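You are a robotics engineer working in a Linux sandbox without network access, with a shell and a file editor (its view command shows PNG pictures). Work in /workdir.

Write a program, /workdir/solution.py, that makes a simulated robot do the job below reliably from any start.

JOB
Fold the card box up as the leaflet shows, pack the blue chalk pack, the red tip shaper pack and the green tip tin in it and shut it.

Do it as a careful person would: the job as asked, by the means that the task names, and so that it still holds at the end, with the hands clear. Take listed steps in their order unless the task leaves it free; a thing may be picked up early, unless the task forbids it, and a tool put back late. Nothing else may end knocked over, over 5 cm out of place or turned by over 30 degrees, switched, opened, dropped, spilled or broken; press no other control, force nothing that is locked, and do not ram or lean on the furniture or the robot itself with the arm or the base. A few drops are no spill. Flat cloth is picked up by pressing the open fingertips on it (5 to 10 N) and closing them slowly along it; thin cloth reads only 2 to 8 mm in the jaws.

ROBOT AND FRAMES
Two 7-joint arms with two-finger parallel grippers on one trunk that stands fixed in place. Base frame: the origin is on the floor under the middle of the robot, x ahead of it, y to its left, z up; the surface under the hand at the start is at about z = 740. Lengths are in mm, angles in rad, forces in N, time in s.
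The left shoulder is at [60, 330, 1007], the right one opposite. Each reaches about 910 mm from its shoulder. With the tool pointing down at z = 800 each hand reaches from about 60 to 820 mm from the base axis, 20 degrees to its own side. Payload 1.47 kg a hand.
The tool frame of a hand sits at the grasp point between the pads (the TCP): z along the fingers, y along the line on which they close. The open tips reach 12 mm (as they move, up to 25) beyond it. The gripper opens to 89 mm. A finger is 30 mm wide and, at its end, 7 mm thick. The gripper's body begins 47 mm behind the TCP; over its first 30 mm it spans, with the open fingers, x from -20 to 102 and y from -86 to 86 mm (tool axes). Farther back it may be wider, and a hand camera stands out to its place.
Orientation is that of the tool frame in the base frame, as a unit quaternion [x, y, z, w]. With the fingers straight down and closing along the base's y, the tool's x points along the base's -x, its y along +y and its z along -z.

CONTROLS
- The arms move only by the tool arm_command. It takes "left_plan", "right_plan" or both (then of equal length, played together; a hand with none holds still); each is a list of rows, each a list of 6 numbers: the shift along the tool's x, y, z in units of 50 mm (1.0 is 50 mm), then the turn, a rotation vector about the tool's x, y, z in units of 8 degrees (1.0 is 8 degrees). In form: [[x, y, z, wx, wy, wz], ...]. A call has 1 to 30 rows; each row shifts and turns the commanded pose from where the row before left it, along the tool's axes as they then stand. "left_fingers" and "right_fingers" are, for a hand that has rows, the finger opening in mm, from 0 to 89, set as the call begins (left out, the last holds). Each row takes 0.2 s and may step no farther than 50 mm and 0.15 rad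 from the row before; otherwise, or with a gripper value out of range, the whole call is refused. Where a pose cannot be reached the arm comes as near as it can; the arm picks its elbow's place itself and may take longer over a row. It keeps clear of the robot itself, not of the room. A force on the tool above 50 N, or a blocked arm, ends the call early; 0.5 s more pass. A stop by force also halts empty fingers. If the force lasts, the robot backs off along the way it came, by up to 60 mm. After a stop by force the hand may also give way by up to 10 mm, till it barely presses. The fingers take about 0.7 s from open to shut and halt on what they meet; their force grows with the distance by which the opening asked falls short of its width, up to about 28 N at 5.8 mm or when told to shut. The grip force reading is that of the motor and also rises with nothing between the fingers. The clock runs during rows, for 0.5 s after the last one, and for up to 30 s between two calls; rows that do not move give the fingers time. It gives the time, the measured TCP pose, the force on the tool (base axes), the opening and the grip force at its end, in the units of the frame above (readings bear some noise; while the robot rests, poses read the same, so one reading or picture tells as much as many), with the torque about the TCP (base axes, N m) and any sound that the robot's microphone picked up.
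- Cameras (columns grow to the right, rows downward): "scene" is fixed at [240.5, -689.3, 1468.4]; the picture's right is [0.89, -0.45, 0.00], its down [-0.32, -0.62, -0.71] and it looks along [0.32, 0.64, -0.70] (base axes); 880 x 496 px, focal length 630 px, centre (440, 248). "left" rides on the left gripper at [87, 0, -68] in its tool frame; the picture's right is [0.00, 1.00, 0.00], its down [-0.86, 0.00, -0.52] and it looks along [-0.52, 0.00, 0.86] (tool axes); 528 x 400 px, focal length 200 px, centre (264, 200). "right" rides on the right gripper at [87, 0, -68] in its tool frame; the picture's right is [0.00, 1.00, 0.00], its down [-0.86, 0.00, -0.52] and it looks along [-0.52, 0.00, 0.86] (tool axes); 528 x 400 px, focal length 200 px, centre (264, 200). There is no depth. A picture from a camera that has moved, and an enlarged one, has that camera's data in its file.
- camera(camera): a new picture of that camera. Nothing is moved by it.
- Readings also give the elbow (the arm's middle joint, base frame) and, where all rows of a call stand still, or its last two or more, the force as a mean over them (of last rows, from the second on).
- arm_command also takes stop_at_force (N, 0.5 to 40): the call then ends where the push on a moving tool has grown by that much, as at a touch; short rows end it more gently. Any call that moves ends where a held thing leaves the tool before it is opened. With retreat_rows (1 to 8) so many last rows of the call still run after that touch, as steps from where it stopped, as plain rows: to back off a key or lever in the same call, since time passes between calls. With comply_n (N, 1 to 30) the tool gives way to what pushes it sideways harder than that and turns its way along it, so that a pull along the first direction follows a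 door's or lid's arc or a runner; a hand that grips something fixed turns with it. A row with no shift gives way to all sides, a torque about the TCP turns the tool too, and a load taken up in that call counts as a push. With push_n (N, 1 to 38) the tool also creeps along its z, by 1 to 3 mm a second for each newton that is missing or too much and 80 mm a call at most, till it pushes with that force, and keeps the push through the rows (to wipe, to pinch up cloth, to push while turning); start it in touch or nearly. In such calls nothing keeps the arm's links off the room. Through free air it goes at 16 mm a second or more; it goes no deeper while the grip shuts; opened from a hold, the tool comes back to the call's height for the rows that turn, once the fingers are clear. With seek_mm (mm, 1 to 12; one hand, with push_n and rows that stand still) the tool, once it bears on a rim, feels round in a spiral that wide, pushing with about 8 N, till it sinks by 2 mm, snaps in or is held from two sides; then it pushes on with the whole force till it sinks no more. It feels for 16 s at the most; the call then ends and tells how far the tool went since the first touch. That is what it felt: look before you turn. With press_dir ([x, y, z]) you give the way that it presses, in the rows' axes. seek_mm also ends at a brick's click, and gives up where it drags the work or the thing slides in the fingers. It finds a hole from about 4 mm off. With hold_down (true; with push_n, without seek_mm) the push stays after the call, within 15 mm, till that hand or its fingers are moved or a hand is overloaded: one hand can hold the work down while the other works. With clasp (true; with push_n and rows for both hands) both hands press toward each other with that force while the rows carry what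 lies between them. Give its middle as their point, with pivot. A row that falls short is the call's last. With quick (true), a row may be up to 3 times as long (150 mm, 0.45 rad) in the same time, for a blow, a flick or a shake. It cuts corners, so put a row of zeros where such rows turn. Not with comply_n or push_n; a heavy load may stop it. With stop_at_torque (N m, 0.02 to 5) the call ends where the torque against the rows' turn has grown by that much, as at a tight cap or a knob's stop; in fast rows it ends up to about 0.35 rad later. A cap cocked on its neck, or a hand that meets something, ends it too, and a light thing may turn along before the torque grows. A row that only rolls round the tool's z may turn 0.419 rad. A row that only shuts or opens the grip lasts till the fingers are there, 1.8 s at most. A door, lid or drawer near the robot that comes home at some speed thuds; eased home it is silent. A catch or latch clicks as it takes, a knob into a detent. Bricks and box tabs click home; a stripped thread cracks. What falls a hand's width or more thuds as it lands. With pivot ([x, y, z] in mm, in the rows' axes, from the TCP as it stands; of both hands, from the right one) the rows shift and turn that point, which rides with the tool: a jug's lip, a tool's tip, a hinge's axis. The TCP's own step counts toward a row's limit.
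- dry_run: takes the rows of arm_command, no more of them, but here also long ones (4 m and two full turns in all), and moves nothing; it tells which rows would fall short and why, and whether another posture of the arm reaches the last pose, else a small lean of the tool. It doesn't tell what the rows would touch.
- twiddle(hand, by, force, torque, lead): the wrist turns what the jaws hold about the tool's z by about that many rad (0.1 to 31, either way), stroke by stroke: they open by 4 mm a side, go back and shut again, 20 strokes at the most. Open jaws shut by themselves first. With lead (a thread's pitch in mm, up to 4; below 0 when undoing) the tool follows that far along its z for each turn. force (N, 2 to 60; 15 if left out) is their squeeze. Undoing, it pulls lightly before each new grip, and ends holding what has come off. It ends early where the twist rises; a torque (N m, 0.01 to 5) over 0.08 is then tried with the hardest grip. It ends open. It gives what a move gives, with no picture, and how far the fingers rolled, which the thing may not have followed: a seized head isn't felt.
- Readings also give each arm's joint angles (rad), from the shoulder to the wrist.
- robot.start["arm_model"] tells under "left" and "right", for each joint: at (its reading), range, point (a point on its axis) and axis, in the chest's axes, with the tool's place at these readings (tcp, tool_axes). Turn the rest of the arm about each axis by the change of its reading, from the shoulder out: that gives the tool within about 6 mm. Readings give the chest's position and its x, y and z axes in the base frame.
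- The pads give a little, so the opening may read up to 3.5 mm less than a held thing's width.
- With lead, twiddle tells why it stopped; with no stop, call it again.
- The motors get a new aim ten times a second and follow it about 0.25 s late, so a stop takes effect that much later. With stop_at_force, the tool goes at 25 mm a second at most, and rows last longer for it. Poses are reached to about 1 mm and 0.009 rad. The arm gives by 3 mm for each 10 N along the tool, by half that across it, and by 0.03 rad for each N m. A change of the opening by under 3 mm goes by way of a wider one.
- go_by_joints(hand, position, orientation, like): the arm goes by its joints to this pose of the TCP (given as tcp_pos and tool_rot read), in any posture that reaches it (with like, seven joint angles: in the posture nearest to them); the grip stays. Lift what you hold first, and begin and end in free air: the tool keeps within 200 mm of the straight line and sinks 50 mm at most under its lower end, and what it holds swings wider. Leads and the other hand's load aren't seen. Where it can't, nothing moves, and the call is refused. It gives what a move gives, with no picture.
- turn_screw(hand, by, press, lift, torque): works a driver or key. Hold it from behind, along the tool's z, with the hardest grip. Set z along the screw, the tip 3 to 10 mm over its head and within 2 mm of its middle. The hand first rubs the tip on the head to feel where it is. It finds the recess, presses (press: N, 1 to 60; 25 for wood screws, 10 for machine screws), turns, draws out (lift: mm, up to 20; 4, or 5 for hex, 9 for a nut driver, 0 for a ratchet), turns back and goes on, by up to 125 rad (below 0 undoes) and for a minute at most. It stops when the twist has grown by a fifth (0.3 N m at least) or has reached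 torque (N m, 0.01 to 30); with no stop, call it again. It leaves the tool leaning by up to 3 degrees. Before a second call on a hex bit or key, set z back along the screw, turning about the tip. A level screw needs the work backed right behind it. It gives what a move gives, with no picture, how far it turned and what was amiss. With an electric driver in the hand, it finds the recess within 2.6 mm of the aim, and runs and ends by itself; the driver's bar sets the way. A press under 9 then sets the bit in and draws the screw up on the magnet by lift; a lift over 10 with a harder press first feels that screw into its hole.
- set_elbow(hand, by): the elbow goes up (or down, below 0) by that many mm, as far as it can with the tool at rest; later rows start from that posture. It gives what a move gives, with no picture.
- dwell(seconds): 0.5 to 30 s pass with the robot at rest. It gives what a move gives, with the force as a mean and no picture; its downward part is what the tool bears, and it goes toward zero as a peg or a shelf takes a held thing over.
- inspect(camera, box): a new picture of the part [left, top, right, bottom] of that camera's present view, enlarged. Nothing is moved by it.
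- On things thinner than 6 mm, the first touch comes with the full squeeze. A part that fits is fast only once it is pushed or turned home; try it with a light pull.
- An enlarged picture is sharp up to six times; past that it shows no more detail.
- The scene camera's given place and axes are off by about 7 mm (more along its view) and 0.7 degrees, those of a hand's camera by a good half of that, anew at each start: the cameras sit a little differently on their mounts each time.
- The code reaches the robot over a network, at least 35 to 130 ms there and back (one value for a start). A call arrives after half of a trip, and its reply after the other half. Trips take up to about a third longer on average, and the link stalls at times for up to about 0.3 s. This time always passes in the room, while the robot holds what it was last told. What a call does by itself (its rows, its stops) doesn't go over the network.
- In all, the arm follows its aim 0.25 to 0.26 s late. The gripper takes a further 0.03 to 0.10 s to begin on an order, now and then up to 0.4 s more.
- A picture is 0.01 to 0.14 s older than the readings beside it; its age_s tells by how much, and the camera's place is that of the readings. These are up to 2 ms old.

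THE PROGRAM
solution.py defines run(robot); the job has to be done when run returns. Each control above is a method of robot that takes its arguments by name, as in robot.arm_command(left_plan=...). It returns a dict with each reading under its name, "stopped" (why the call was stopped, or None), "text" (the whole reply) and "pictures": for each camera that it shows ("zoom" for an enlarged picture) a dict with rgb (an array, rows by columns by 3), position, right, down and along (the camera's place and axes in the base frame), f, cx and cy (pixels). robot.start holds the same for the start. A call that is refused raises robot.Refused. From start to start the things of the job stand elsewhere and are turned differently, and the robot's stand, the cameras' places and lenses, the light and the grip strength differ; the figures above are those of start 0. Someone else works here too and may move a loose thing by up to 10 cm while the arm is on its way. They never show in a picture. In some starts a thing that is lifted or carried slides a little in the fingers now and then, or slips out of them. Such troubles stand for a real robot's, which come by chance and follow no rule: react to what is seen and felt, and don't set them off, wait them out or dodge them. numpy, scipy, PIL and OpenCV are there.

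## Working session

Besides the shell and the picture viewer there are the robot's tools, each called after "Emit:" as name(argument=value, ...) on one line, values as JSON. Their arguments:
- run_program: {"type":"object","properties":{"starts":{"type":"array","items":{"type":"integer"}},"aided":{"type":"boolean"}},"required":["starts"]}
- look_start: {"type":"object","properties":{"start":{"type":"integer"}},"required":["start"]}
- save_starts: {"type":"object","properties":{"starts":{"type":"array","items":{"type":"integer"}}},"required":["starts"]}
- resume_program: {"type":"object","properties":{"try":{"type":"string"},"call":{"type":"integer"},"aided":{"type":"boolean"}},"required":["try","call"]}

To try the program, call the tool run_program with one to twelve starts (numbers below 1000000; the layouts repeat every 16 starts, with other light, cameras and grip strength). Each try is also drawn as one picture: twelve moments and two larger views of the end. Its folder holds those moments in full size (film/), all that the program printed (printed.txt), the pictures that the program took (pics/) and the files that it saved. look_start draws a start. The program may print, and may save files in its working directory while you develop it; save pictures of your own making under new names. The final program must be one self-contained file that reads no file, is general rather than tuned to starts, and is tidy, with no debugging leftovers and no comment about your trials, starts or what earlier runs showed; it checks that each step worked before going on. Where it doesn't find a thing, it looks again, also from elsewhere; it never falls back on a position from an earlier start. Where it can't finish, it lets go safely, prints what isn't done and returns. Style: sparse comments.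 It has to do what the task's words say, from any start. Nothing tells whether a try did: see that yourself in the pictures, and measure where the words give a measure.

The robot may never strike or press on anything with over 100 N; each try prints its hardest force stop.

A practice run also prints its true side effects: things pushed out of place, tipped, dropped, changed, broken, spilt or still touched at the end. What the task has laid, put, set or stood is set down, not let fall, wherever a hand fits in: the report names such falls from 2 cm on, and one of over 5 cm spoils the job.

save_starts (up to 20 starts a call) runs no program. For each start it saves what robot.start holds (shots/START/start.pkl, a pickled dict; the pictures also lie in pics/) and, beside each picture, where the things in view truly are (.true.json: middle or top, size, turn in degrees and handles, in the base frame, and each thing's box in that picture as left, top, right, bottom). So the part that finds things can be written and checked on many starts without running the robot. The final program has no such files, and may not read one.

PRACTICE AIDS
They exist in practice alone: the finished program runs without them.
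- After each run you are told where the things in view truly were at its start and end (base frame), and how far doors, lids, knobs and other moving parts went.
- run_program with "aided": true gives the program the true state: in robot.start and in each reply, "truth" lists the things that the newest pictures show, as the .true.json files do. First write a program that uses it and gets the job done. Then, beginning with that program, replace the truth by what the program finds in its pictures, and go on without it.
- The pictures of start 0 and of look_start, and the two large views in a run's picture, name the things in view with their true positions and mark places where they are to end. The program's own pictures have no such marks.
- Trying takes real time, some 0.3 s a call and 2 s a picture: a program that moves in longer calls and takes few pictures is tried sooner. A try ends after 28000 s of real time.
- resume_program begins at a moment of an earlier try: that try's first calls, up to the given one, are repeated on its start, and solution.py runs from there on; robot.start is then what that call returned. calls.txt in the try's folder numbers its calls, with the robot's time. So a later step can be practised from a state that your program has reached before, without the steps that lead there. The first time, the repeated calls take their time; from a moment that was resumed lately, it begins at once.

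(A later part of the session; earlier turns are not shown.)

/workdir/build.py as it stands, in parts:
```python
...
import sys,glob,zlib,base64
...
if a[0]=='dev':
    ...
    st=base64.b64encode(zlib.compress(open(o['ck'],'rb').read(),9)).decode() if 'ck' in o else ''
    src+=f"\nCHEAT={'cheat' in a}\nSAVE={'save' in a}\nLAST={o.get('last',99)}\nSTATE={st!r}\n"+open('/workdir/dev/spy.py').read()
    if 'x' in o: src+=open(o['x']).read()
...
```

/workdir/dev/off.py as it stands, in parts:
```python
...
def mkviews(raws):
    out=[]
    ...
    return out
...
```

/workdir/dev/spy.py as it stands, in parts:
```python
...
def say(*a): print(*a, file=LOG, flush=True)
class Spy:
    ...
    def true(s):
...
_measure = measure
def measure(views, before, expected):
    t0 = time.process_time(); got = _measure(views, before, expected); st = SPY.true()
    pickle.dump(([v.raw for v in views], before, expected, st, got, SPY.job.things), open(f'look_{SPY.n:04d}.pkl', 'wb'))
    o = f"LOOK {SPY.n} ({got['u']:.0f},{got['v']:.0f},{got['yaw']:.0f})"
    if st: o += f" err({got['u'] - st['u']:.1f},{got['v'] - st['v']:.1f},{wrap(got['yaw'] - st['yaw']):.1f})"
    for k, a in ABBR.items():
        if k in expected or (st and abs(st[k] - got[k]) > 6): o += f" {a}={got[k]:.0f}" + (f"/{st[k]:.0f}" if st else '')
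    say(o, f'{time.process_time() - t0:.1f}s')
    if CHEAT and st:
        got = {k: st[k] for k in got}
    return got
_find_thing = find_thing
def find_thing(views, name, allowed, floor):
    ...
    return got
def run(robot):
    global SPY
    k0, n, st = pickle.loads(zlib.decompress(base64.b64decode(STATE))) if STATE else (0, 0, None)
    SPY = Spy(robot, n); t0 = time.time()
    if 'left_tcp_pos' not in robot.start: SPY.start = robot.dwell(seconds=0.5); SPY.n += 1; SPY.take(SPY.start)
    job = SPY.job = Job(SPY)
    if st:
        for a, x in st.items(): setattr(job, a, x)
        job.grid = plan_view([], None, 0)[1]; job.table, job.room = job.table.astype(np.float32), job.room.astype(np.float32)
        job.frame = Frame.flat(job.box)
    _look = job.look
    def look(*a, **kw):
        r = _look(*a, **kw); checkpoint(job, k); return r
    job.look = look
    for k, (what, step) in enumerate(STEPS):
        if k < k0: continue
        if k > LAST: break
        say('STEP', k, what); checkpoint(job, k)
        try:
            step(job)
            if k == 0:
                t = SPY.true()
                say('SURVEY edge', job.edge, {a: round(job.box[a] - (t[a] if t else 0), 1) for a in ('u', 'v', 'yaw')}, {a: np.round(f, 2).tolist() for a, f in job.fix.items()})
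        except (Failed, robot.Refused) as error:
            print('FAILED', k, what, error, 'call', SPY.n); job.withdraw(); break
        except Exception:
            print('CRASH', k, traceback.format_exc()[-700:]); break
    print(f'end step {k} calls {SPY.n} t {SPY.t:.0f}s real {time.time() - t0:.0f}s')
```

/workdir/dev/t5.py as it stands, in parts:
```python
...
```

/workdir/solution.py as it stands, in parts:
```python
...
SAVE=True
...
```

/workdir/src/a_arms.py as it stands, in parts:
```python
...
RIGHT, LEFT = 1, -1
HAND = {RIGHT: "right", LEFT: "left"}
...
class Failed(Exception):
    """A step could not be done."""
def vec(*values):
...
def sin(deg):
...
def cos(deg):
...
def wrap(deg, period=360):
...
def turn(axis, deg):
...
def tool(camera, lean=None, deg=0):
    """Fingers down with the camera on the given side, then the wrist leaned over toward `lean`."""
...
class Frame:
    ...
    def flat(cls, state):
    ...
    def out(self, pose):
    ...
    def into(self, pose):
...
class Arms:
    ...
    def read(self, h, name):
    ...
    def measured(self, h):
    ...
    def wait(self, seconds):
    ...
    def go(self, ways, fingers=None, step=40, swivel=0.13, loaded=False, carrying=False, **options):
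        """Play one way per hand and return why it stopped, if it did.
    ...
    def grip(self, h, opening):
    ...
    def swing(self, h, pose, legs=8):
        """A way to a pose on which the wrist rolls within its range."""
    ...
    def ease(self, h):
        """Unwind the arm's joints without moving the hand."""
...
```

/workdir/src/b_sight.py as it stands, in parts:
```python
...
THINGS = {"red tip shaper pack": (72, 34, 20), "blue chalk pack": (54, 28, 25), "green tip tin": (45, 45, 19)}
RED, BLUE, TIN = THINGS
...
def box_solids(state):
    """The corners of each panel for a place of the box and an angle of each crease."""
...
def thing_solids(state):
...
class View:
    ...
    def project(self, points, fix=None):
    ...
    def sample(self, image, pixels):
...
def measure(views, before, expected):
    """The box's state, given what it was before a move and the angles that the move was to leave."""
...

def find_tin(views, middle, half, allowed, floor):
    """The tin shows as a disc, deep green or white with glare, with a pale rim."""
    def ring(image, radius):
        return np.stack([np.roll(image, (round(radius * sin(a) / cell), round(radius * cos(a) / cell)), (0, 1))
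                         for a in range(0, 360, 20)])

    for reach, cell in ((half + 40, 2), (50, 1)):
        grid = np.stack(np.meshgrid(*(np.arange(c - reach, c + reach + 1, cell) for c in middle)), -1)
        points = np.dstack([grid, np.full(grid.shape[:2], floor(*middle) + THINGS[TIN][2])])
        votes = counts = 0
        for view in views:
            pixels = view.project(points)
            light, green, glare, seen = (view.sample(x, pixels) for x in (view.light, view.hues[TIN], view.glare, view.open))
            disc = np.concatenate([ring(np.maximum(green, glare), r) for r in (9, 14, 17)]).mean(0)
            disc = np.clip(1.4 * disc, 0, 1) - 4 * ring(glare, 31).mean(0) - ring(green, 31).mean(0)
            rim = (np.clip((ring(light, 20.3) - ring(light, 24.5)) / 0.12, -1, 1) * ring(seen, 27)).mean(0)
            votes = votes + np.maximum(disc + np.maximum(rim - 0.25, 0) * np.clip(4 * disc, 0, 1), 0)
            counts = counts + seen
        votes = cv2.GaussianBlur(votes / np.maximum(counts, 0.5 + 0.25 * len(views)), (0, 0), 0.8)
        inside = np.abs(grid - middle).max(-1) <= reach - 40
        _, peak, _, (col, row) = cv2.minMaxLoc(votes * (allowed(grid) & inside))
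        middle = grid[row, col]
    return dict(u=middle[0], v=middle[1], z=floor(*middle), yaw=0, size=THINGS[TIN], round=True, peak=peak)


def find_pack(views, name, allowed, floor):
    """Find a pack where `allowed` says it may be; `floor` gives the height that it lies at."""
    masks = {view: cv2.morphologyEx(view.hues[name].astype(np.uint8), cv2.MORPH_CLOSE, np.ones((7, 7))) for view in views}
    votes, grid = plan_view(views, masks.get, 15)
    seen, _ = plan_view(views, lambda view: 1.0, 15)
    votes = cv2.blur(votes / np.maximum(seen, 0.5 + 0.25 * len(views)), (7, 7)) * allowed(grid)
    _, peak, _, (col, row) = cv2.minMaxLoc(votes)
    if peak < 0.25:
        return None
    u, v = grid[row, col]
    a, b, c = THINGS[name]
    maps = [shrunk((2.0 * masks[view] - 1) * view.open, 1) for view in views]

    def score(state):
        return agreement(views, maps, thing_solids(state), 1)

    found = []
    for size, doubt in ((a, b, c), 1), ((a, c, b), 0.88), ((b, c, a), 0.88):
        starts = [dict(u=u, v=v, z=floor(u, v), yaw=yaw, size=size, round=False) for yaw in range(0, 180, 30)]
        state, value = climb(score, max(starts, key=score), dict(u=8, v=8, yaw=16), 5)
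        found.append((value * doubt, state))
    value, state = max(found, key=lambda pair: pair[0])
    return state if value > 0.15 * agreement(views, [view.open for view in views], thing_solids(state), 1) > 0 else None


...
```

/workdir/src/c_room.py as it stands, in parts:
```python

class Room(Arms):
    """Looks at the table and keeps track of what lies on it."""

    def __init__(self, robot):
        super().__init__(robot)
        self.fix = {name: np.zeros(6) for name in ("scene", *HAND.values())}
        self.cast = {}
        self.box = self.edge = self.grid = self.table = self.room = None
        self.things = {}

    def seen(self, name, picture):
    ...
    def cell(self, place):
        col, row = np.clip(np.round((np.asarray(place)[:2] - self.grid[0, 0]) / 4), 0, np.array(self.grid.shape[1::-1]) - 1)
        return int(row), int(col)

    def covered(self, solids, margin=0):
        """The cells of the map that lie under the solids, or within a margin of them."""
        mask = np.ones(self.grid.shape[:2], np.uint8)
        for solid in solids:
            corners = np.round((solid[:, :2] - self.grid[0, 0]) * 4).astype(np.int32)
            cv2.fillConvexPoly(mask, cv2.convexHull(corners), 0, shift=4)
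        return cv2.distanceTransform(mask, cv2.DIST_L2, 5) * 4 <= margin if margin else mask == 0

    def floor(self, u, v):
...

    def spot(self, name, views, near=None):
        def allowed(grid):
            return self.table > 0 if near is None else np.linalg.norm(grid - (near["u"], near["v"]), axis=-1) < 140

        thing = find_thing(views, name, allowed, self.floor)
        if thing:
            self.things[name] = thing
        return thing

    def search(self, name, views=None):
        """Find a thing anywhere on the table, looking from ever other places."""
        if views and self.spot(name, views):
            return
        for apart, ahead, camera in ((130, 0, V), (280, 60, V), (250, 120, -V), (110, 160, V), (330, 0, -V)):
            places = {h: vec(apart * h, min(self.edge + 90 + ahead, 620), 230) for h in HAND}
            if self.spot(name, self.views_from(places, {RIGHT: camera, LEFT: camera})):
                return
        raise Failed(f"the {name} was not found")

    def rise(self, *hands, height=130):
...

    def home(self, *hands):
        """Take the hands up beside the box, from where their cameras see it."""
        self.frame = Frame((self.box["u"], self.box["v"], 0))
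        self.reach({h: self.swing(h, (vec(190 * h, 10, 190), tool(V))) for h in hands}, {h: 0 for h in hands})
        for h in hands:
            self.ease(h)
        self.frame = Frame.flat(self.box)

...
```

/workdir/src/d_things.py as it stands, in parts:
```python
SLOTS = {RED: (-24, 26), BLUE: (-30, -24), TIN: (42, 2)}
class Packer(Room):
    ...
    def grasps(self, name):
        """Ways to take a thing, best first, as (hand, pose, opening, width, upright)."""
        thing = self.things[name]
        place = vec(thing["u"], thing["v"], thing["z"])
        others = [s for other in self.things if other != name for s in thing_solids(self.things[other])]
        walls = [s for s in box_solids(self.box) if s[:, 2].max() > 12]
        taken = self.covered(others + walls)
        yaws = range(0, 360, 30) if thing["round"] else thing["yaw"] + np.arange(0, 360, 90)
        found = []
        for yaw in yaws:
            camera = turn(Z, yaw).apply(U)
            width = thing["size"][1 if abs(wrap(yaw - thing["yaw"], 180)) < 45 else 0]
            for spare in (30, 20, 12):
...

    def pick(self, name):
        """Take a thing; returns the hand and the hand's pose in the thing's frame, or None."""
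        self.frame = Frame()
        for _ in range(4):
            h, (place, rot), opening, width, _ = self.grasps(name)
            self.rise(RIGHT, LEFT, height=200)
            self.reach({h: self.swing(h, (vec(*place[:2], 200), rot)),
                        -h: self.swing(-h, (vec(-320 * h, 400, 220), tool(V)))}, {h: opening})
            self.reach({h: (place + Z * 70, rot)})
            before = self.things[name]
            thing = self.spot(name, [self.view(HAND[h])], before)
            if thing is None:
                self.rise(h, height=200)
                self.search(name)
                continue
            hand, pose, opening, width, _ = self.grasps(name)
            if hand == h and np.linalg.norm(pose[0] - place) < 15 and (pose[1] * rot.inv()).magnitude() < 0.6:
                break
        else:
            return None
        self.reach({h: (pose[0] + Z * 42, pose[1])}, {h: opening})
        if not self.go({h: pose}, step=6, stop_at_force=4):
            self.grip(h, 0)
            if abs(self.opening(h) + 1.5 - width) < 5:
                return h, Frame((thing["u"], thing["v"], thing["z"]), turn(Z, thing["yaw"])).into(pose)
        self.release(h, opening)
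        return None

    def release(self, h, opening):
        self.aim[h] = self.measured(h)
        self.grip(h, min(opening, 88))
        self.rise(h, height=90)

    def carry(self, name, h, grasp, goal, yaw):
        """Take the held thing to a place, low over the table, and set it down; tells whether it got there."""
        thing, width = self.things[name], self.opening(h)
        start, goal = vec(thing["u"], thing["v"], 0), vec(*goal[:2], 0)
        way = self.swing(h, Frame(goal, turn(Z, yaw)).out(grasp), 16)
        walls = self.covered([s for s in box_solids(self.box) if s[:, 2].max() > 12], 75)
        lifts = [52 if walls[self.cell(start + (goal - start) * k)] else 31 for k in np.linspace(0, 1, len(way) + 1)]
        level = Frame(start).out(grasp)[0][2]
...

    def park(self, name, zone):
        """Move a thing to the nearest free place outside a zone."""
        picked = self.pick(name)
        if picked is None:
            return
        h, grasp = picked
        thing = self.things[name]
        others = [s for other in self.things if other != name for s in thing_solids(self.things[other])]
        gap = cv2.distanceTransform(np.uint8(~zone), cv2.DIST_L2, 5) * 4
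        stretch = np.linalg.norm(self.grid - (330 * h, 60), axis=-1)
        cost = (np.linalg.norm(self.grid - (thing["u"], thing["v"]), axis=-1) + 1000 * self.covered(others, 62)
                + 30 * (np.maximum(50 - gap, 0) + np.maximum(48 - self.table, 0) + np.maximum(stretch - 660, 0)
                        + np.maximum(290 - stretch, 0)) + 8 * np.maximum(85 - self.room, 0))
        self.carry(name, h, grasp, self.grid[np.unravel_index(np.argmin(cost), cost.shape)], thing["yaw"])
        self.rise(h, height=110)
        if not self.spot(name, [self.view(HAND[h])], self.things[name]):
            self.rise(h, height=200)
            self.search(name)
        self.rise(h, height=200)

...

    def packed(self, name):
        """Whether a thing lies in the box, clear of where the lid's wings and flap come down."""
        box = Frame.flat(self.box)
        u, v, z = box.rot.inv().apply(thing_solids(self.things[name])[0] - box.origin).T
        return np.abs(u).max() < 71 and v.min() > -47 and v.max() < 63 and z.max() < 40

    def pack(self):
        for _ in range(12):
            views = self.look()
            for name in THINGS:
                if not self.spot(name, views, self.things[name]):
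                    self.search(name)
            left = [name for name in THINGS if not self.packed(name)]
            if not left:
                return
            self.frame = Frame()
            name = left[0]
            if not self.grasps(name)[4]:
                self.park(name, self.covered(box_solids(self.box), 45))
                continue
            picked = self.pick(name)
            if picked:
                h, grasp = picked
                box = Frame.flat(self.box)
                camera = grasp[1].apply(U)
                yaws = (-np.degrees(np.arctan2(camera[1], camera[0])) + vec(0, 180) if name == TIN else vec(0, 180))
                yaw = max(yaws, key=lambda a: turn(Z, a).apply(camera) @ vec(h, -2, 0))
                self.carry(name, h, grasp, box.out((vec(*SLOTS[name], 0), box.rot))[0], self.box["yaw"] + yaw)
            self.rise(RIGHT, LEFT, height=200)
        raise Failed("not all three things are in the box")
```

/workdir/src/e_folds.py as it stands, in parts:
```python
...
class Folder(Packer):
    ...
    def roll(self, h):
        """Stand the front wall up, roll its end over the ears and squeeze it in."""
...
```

```bash
cd /workdir; python3 - <<'EOF'
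p='/workdir/src/b_sight.py';s=open(p).read()
s=s.replace("((half + 40, 2), (50, 1))","((half + 40, 2), (58, 1))")
s=s.replace("""            disc = np.clip(1.4 * disc, 0, 1) - 4 * ring(glare, 31).mean(0) - ring(green, 31).mean(0)
""","""            around = 4 * ring(glare, 31).mean(0) + np.maximum(2 * ring(green, 38).mean(0) - 0.6, 0)
            disc = (np.clip(1.6 * disc, 0, 1) - around) * (ring(seen, 27).mean(0) > 0.25)
""")
s=s.replace("np.maximum(rim - 0.25, 0) * np.clip(4 * disc, 0, 1)","np.maximum(rim - 0.15, 0) * np.clip(4 * disc, 0, 1)")
open(p,'w').write(s)
EOF
python3 dev/t5.py runs/040_start11 | awk '$3>0 || $0~/err \[ *-?[0-9]\. /' 
```

```text
0013 8 6 err [-1.  0.] 1.58 next 0.47 [163. 656.] 3.2s
0017 1 1 err [0. 2.] 1.76 next 0.54 [150. 839.] 0.4s
0032 2 2 err [ 1. -2.] 2.13 next 0.87 [176. 645.] 0.5s
0038 1 1 err [0. 2.] 1.39 next 1.21 [ 14. 389.] 0.8s
0052 2 2 err [  2. -17.] 1.45 next 0.83 [178. 644.] 0.5s
0057 1 1 err [-176. -291.] 1.33 next 1.33 [ 12. 382.] 0.7s
0067 1 1 err [0. 1.] 1.75 next 0.86 [385. 779.] 0.2s
0081 2 0 err [-1. -1.] 1.24 next 0.68 [396. 516.] 0.5s
0372 2 0 err [-1.  0.] 1.29 next 0.78 [184. 775.] 0.5s
0406 2 0 err [-1.  0.] 1.27 next 0.60 [179. 777.] 0.5s
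0439 2 0 err [-1.  0.] 1.29 next 0.72 [396. 514.] 0.5s
0472 2 0 err [-1. -1.] 1.26 next 0.85 [185. 786.] 1.1s
0477 1 1 err [-1.  1.] 1.29 next 0.98 [379. 789.] 0.3s
0493 2 1 err [ 0. -1.] 1.76 next 0.72 [393. 519.] 0.5s
0497 2 1 err [-1. -1.] 1.07 next 0.76 [390. 518.] 0.4s
0501 2 1 err [ 0. -1.] 1.47 next 0.56 [418. 516.] 0.5s
0506 2 1 err [ 1. -1.] 1.77 next 0.71 [396. 515.] 0.5s
0511 1 1 err [0. 1.] 1.45 next 0.38 [165. 601.] 0.3s
0524 2 2 err [ 2. -1.] 1.59 next 0.71 [389. 520.] 0.6s
0528 2 2 err [1. 0.] 1.69 next 0.72 [387. 518.] 0.7s
0532 2 2 err [1. 0.] 1.47 next 0.64 [409. 513.] 0.5s
0537 2 2 err [ 5. -7.] 1.43 next 0.68 [394. 515.] 1.1s
0543 2 2 err [360.  49.] 0.74 next 0.74 [402. 516.] 0.5s
0548 2 2 err [ 7. -3.] 1.47 next 0.63 [397. 511.] 0.5s
```

```bash
cd /workdir; cat > dev/t6.py <<'EOF'
exec(open('/workdir/dev/off.py').read())
rows=[]
for n,c in (('0057',(12,382)),('0057',None),('0052',None),('0537',None),('0548',None),('0477',(379,789)),('0372',(184,775)),('0067',(385,779))):
    raws,name,t,got=pickle.load(open(glob.glob(f'runs/040_start11/thing_{n}_gre.pkl')[0],'rb'));views=mkviews(raws)
    c=c or (-t['centre'][1],t['centre'][0]);col=[]
    for v in (views*2)[:2]:
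        grid=np.stack(np.meshgrid(*(np.arange(x-50,x+50,.6) for x in c)),-1)
        px=v.project(np.dstack([grid,np.full(grid.shape[:2],t['centre'][2]-740+9.5)])).astype(np.float32)
        m=np.dstack([v.glare,v.hues[TIN],~v.open]).astype(np.uint8)*255
        col+=[cv2.remap(x,px[...,0],px[...,1],1)[::-1] for x in (v.rgb,m)]
    rows.append(np.vstack(col))
cv2.imwrite('view/t.png',np.hstack(rows)[...,::-1])
EOF
python3 dev/t6.py
```

```text
(no output)
```

View /workdir/view/t.png

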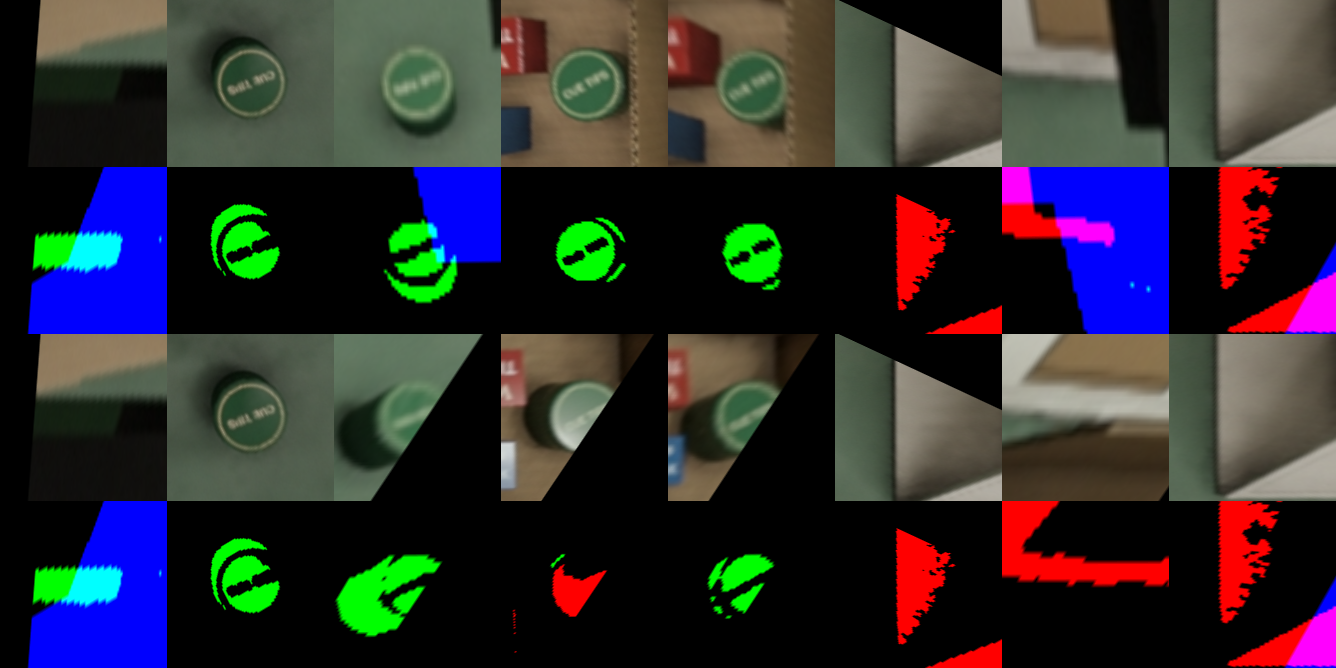

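```bash
cd /workdir; python3 - <<'EOF'
p='/workdir/src/b_sight.py';s=open(p).read()
a=s.index("def find_tin(");b=s.index("def find_pack(views")
s=s[:a]+'''def find_tin(views, middle, half, allowed, floor):
    """The tin shows as a disc with a pale rim, deep green or white with glare, amid table or card."""
    def ring(image, radius):
        return np.stack([np.roll(image, (round(radius * sin(a) / cell), round(radius * cos(a) / cell)), (0, 1))
                         for a in range(0, 360, 20)])

    for reach, cell in ((half, 2), (18, 1)):
        grid = np.stack(np.meshgrid(*(np.arange(c - reach - 36, c + reach + 37, cell) for c in middle)), -1)
        points = np.dstack([grid, np.full(grid.shape[:2], floor(*middle) + THINGS[TIN][2])])
        votes = counts = 0
        for view in views:
            pixels = view.project(points)
            light, top, other, seen = (view.sample(image, pixels) for image in (
                view.light, view.hues[TIN] | view.glare, view.glare | view.clear & ~view.card & ~view.table, view.open))
            disc = np.minimum(1.6 * np.mean([ring(top, r) for r in (9, 14, 17)], (0, 1)), 1)
            disc = np.maximum(disc - np.maximum(3 * ring(other, 34).mean(0) - 0.3, 0), 0)
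            rim = np.clip((ring(light, 20.3) - ring(light, 24.5)) / 0.12, -1, 1) * (ring(light, 27) > 1)
            seen = ring(seen, 17).mean(0)
            votes = votes + (disc * (0.4 + 0.6 * seen) + np.maximum(rim.mean(0) - 0.15, 0) * np.minimum(4 * disc, 1))
            counts = counts + seen
        counts = np.maximum(counts if cell == 2 else counts[54, 54], 0.75 + 0.2 * len(views))
        inside = allowed(grid) & (np.abs(grid - middle).max(-1) <= reach)
        _, peak, _, (col, row) = cv2.minMaxLoc(cv2.GaussianBlur(votes / counts, (0, 0), 0.8) * inside)
        middle = grid[row, col]
    return dict(u=middle[0], v=middle[1], z=floor(*middle), yaw=0, size=THINGS[TIN], round=True, peak=peak)


'''+s[b:]
open(p,'w').write(s)
EOF
python3 dev/t5.py runs/040_start11
```

```text
0013 8 6 err [-1.  0.] 1.64 next 0.92 [259. 790.] 3.0s
0017 1 1 err [0. 2.] 1.76 next 0.90 [140. 800.] 0.2s
0023 2 0 err [ 207. -158.] 0.69 next 0.69 [395. 515.] 0.4s
0027 2 0 err [ 211. -156.] 0.64 next 0.64 [399. 517.] 0.3s
0032 2 2 err [-1.  0.] 1.91 next 0.84 [187. 775.] 0.3s
0038 1 1 err [0. 2.] 1.39 next 1.11 [275. 805.] 0.2s
0043 2 0 err [ 208. -158.] 0.64 next 0.64 [396. 515.] 0.6s
0047 2 0 err [ 213. -156.] 0.65 next 0.65 [401. 517.] 1.1s
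0052 2 2 err [-1. -1.] 1.93 next 0.81 [184. 776.] 0.5s
0057 1 1 err [-1.  2.] 1.44 next 1.15 [274. 805.] 0.2s
0067 1 1 err [0. 1.] 1.75 next 0.66 [267. 803.] 0.2s
0072 2 0 err [ 159. -158.] 0.66 next 0.66 [396. 515.] 0.7s
0076 2 0 err [ 161. -157.] 0.66 next 0.66 [398. 516.] 0.4s
0081 2 0 err [-1. -1.] 1.22 next 0.92 [186. 775.] 0.4s
0359 2 0 err [ 161. -156.] 0.66 next 0.66 [398. 517.] 0.4s
0363 2 0 err [ 159. -157.] 0.70 next 0.70 [396. 516.] 0.4s
0367 2 0 err [ 164. -156.] 0.67 next 0.67 [401. 517.] 0.9s
0372 2 0 err [-1. -2.] 1.26 next 1.11 [182. 776.] 0.4s
0393 2 0 err [ 160. -156.] 0.65 next 0.65 [397. 517.] 0.5s
0397 2 0 err [ 159. -158.] 0.69 next 0.69 [396. 515.] 0.5s
0401 2 0 err [ 161. -156.] 0.63 next 0.63 [398. 517.] 0.4s
0406 2 0 err [-1. -1.] 1.25 next 0.87 [179. 776.] 0.4s
0426 2 0 err [ 161. -156.] 0.61 next 0.61 [398. 517.] 0.4s
0430 2 0 err [ 159. -157.] 0.69 next 0.69 [396. 516.] 0.9s
0434 2 0 err [ 162. -157.] 0.64 next 0.64 [399. 516.] 0.5s
0439 2 0 err [-1. -2.] 1.27 next 0.86 [186. 775.] 0.5s
0459 2 0 err [ 157. -156.] 0.64 next 0.64 [394. 517.] 0.5s
0463 2 0 err [ 159. -158.] 0.70 next 0.70 [396. 515.] 0.4s
0467 2 0 err [ 164. -156.] 0.67 next 0.67 [401. 517.] 0.3s
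0472 2 0 err [-1. -1.] 1.22 next 0.93 [184. 776.] 1.5s
0477 1 1 err [-1.  1.] 1.29 next 0.87 [263. 807.] 0.2s
0493 2 1 err [ 0. -1.] 1.53 next 0.66 [398. 517.] 0.4s
0497 2 1 err [-1. -1.] 0.95 next 0.69 [395. 515.] 2.8s
0501 2 1 err [ 0. -1.] 1.28 next 0.59 [398. 517.] 0.3s
0506 2 1 err [ 1. -1.] 1.54 next 0.87 [182. 776.] 0.5s
0511 1 1 err [0. 1.] 1.45 next 0.66 [455. 517.] 0.3s
0524 2 2 err [ 2. -1.] 1.53 next 0.67 [390. 518.] 0.7s
0528 2 2 err [1. 0.] 1.69 next 0.62 [392. 515.] 0.4s
0532 2 2 err [1. 0.] 1.47 next 0.63 [396. 518.] 3.0s
0537 2 2 err [ 2. -1.] 1.20 next 0.92 [187. 772.] 0.6s
0543 2 2 err [2. 0.] 0.74 next 0.67 [393. 523.] 2.8s
0548 2 2 err [1. 0.] 1.41 next 0.78 [-128.  851.] 0.3s
```

```bash
cd /workdir; python3 - <<'EOF'
p='/workdir/src/b_sight.py';s=open(p).read()
s=s.replace('''    """The tin shows as a disc with a pale rim, deep green or white with glare, amid table or card."""''',
'''    """The tin shows as a deep green disc with a pale rim; where it is known to lie, it may be white with glare."""''')
s=s.replace("view.light, view.hues[TIN] | view.glare, view.glare | view.clear & ~view.card & ~view.table, view.open))",
"view.light, view.hues[TIN] | view.glare & (half < 30), view.glare | view.clear & ~view.card & ~view.table,\n                view.open))")
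s=s.replace("""    return dict(u=middle[0], v=middle[1], z=floor(*middle), yaw=0, size=THINGS[TIN], round=True, peak=peak)
""","""    return dict(u=middle[0], v=middle[1], z=floor(*middle), yaw=0, size=THINGS[TIN], round=True) if peak > 0.65 else None
""")
open(p,'w').write(s)

p='/workdir/src/c_room.py';s=open(p).read()
s=s.replace("""        return cv2.distanceTransform(mask, cv2.DIST_L2, 5) * 4 <= margin if margin else mask == 0""",
"""        return cv2.distanceTransform(mask, cv2.DIST_L2, 5) <= margin / 4""")
a=s.index("    def spot(self");b=s.index("    def search(self")
s=s[:a]+'''    def spot(self, name, views, near=None):
        """Find a thing in the pictures, near a place or anywhere on the table, and note where it is."""
        def allowed(grid):
            return (self.table[self.cell(grid)] > 12) & (np.linalg.norm(grid - middle, axis=-1) < half)

        thing, middle = None, vec(0, 560) if near is None else vec(*near[:2])
        for half in (480,) if near is None else (24, 150):
            if name == TIN:
                thing = thing or find_tin(views, middle, half, allowed, self.floor)
            elif half > 30:
                thing = find_pack(views, name, allowed, self.floor)
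        if thing:
            self.things[name] = thing
        return thing

    def where(self, name):
        return vec(*(self.things[name][key] for key in "uvz"))

'''+s[b:]
s=s.replace('''        col, row = np.clip(np.round((np.asarray(place)[:2] - self.grid[0, 0]) / 4), 0, np.array(self.grid.shape[1::-1]) - 1)
        return int(row), int(col)''','''        index = np.round((np.asarray(place)[..., :2] - self.grid[0, 0]) / 4).astype(int)
        return tuple(np.clip(index[..., 1 - k], 0, self.grid.shape[k] - 1) for k in (0, 1))''')
a=s.index("    def home(self")
s=s[:a]+'''    def home(self, *hands, place=VIEWPOINTS[0]):
        """Take the hands up beside the box, from where their cameras see it."""
        self.frame = Frame((np.clip(self.box["u"], -60, 60), np.clip(self.box["v"], 370, 520), 0))
        self.reach({h: self.swing(h, (vec(h, 1, 1) * place, tool(V))) for h in hands}, {h: 0 for h in hands})
        for h in hands:
            self.ease(h)
        self.frame = Frame.flat(self.box)

    def look(self, expected=None):
        """Measure where the box stands and how its creases are bent."""
        for place in VIEWPOINTS:
            self.home(RIGHT, LEFT, place=place)
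            self.wait(0.5)
            views = [self.view(name) for name in HAND.values()]
            state, share = measure(views, self.box, expected or {})
            if share > 0.5:
                self.box, self.frame = state, Frame.flat(state)
                return views
        raise Failed("the box was not made out")
'''
s=s.replace('''

class Room(Arms):''','''

VIEWPOINTS = [(190, 55, 210), (130, 120, 280), (250, 10, 250)]


class Room(Arms):''')
open(p,'w').write(s)

p='/workdir/src/d_things.py';s=open(p).read()
s=s.replace('''        place = vec(thing["u"], thing["v"], thing["z"])
''','''        place = self.where(name)
''')
s=s.replace('''        """Ways to take a thing, best first, as (hand, pose, opening, width, upright)."""''','''        """The best way to take a thing, as (hand, pose, opening, width, upright)."""''')
s=s.replace("grasps(","grasp(")
a=s.index("    def pick(self");b=s.index("    def park(self")
s=s[:a]+'''    def pick(self, name):
        """Take a thing; returns the hand and the hand's pose in the thing's frame, or None."""
        self.frame = Frame()
        for _ in range(4):
            h, (place, rot), opening, width, _ = self.grasp(name)
            self.rise(RIGHT, LEFT, height=200)
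            self.reach({h: self.swing(h, (vec(*place[:2], 200), rot)),
                        -h: self.swing(-h, (vec(-320 * h, 400, 220), tool(V)))}, {h: opening})
            self.reach({h: (place + Z * 70, rot)})
            if not self.spot(name, [self.view(HAND[h])], self.where(name)):
                self.rise(h, height=200)
                self.search(name)
                continue
            hand, pose, opening, width, _ = self.grasp(name)
            if hand == h and np.linalg.norm(pose[0] - place) < 15 and (pose[1] * rot.inv()).magnitude() < 0.6:
                break
        else:
            return None
        self.reach({h: (pose[0] + Z * 45, pose[1])}, {h: opening})
        if self.go({h: pose}, step=6, stop_at_force=4):
            self.go({h: (self.pose(h)[0] + Z * 4, pose[1])})
        self.grip(h, 0)
        if abs(self.opening(h) + 1 - width) < 5:
            return h, Frame(self.where(name), turn(Z, self.things[name]["yaw"])).into(pose)
        self.release(h, opening)
        return None

    def release(self, h, opening):
        self.aim[h] = self.measured(h)
        self.grip(h, min(opening, 88))
        self.rise(h, height=90)

    def carry(self, name, h, grasp, corners, yaw):
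        """Take the held thing by some corners, turning it at the first, and set it down under the last."""
        def holding(place, yaw):
            return Frame(place, turn(Z, yaw)).out(grasp)

        def lower(place, yaw):
            goal = vec(*place[:2], self.floor(*place[:2]))
            self.go({h: holding(goal - Z * 8, yaw)}, step=4, stop_at_force=3, carrying=True)
            self.things[name] = dict(thing, u=goal[0], v=goal[1], z=goal[2], yaw=yaw)
            return self.pose(h)[0][2] < holding(goal, yaw)[0][2] + 13

        thing, width = self.things[name], self.opening(h)
        start = vec(thing["u"], thing["v"], corners[0][2])
        way = [holding(start, thing["yaw"]), holding(corners[0], thing["yaw"])]
        if not self.go({h: way}, step=25, carrying=True):
            rest = self.swing(h, holding(corners[0], yaw)) + [holding(corner, yaw) for corner in corners[1:]]
            if not self.go({h: rest}, step=25, carrying=True) and not self.go({h: rest[-1]}, carrying=True):
                if not lower(corners[-1], yaw) and self.opening(h) > width - 4:
                    self.go({h: (way + rest)[::-1]}, step=25, carrying=True)
                    lower(start, thing["yaw"])
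                self.release(h, width + 9)
                return
        if self.opening(h) > width - 4:
            lower(self.pose(h)[0], thing["yaw"])
        self.release(h, width + 9)

'''+s[b:]
s=s.replace('''        self.carry(name, h, grasp, self.grid[np.unravel_index(np.argmin(cost), cost.shape)], thing["yaw"])
        self.rise(h, height=110)
        if not self.spot(name, [self.view(HAND[h])], self.things[name]):''','''        walls = self.covered([s for s in box_solids(self.box) if s[:, 2].max() > 12], 60)
        goal = vec(*self.grid[np.unravel_index(np.argmin(cost), cost.shape)], 52 if walls[self.cell(self.where(name))] else 31)
        self.carry(name, h, grasp, [goal], thing["yaw"])
        self.rise(h, height=110)
        if not self.spot(name, [self.view(HAND[h])], self.where(name)):''')
a=s.index("    def packed(self")
s=s[:a]+'''    def packed(self, name):
        """Whether a thing lies at its place in the box, clear of where the lid's wings and flap come down."""
        box = Frame.flat(self.box)
        corners = box.rot.inv().apply(thing_solids(self.things[name])[0] - box.origin)
        return (np.linalg.norm(corners.mean(0)[:2] - SLOTS[name]) < 12
                and np.abs(corners[:, 0]).max() < 72 and corners[:, 1].min() > -48)

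    def stow(self, name):
        """Put a thing in at its place; it comes in over a side wall, ahead of the lid's wings."""
        self.frame, box = Frame(), Frame.flat(self.box)
        if not self.grasp(name)[4]:
            return self.park(name, self.covered(box_solids(self.box), 70))
        picked = self.pick(name)
        if picked:
            h, grasp = picked
            camera = grasp[1].apply(U)
            yaws = vec(0, 180) - np.degrees(np.arctan2(camera[1], camera[0])) * (name == TIN)
            yaw = max(yaws, key=lambda a: turn(Z, a).apply(camera) @ vec(h, -2, 0))
            u = box.rot.inv().apply(self.where(name) - box.origin)[0]
            corners = [(190 * np.sign(u), -15, 31), (140 * np.sign(u), -15, 52)] if abs(u) > 120 else [(0, -15, 52)]
            corners += [(SLOTS[name][0], -15, 52), (*SLOTS[name], 52)]
            self.carry(name, h, grasp, box.origin + box.rot.apply(corners), self.box["yaw"] + yaw)
        self.rise(RIGHT, LEFT, height=200)

    def pack(self):
        for _ in range(12):
            left = [name for name in THINGS if not self.packed(name)]
            if not left:
                return
            self.stow(left[0])
            views = self.look()
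            for name in filter(self.packed, THINGS):
                if not self.spot(name, views, self.where(name)):
                    self.search(name)
        raise Failed("not all three things are in the box")
'''
open(p,'w').write(s)

p='/workdir/dev/spy.py';s=open(p).read()
s=s.replace("t0 = time.process_time(); got = _measure(views, before, expected); st = SPY.true()","t0 = time.process_time(); got, share = _measure(views, before, expected); st = SPY.true()")
s=s.replace("""o = f"LOOK {SPY.n} (""","""o = f"LOOK {SPY.n} {share:.2f} (""")
s=s.replace("""        got = {k: st[k] for k in got}
    return got
""","""        got, share = {k: st[k] for k in got}, 1
    return got, share
""")
a=s.index("_find_thing = ");b=s.index("def run(robot)")
s=s[:a]+'''_spot = Room.spot
def spot(self, name, views, near=None):
    got = _spot(self, name, views, near); t = SPY.T.get(name)
    pickle.dump(([v.raw for v in views], name, t, got), open(f'thing_{SPY.n:04d}_{name[:3]}.pkl', 'wb')) if SAVE else None
    o = f"THING {SPY.n} {name[:4]} n={len(views)} " + (f"({got['u']:.0f},{got['v']:.0f},{got['yaw']:.0f}) {got['size'] if got['size'] != THINGS[name] else ''}" if got else 'none')
    if got and t: o += f" err({got['u'] + t['centre'][1]:.1f},{got['v'] - t['centre'][0]:.1f},{wrap(got['yaw'] - t['yaw'] - 90, 180) * (name != TIN):.0f})"
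    say(o)
    return got
Room.spot = spot
'''+s[b:]
s=s.replace("{a: round(job.box[a] - (t[a] if t else 0), 1) for a in ('u', 'v', 'yaw')}, {a: np.round(f, 2).tolist() for a, f in job.fix.items()})","[round(float(job.box[a] - (t[a] if t else 0)), 1) for a in ('u', 'v', 'yaw')])")
open(p,'w').write(s)
EOF
python3 build.py dev cheat save
```

```text
1411 lines
```

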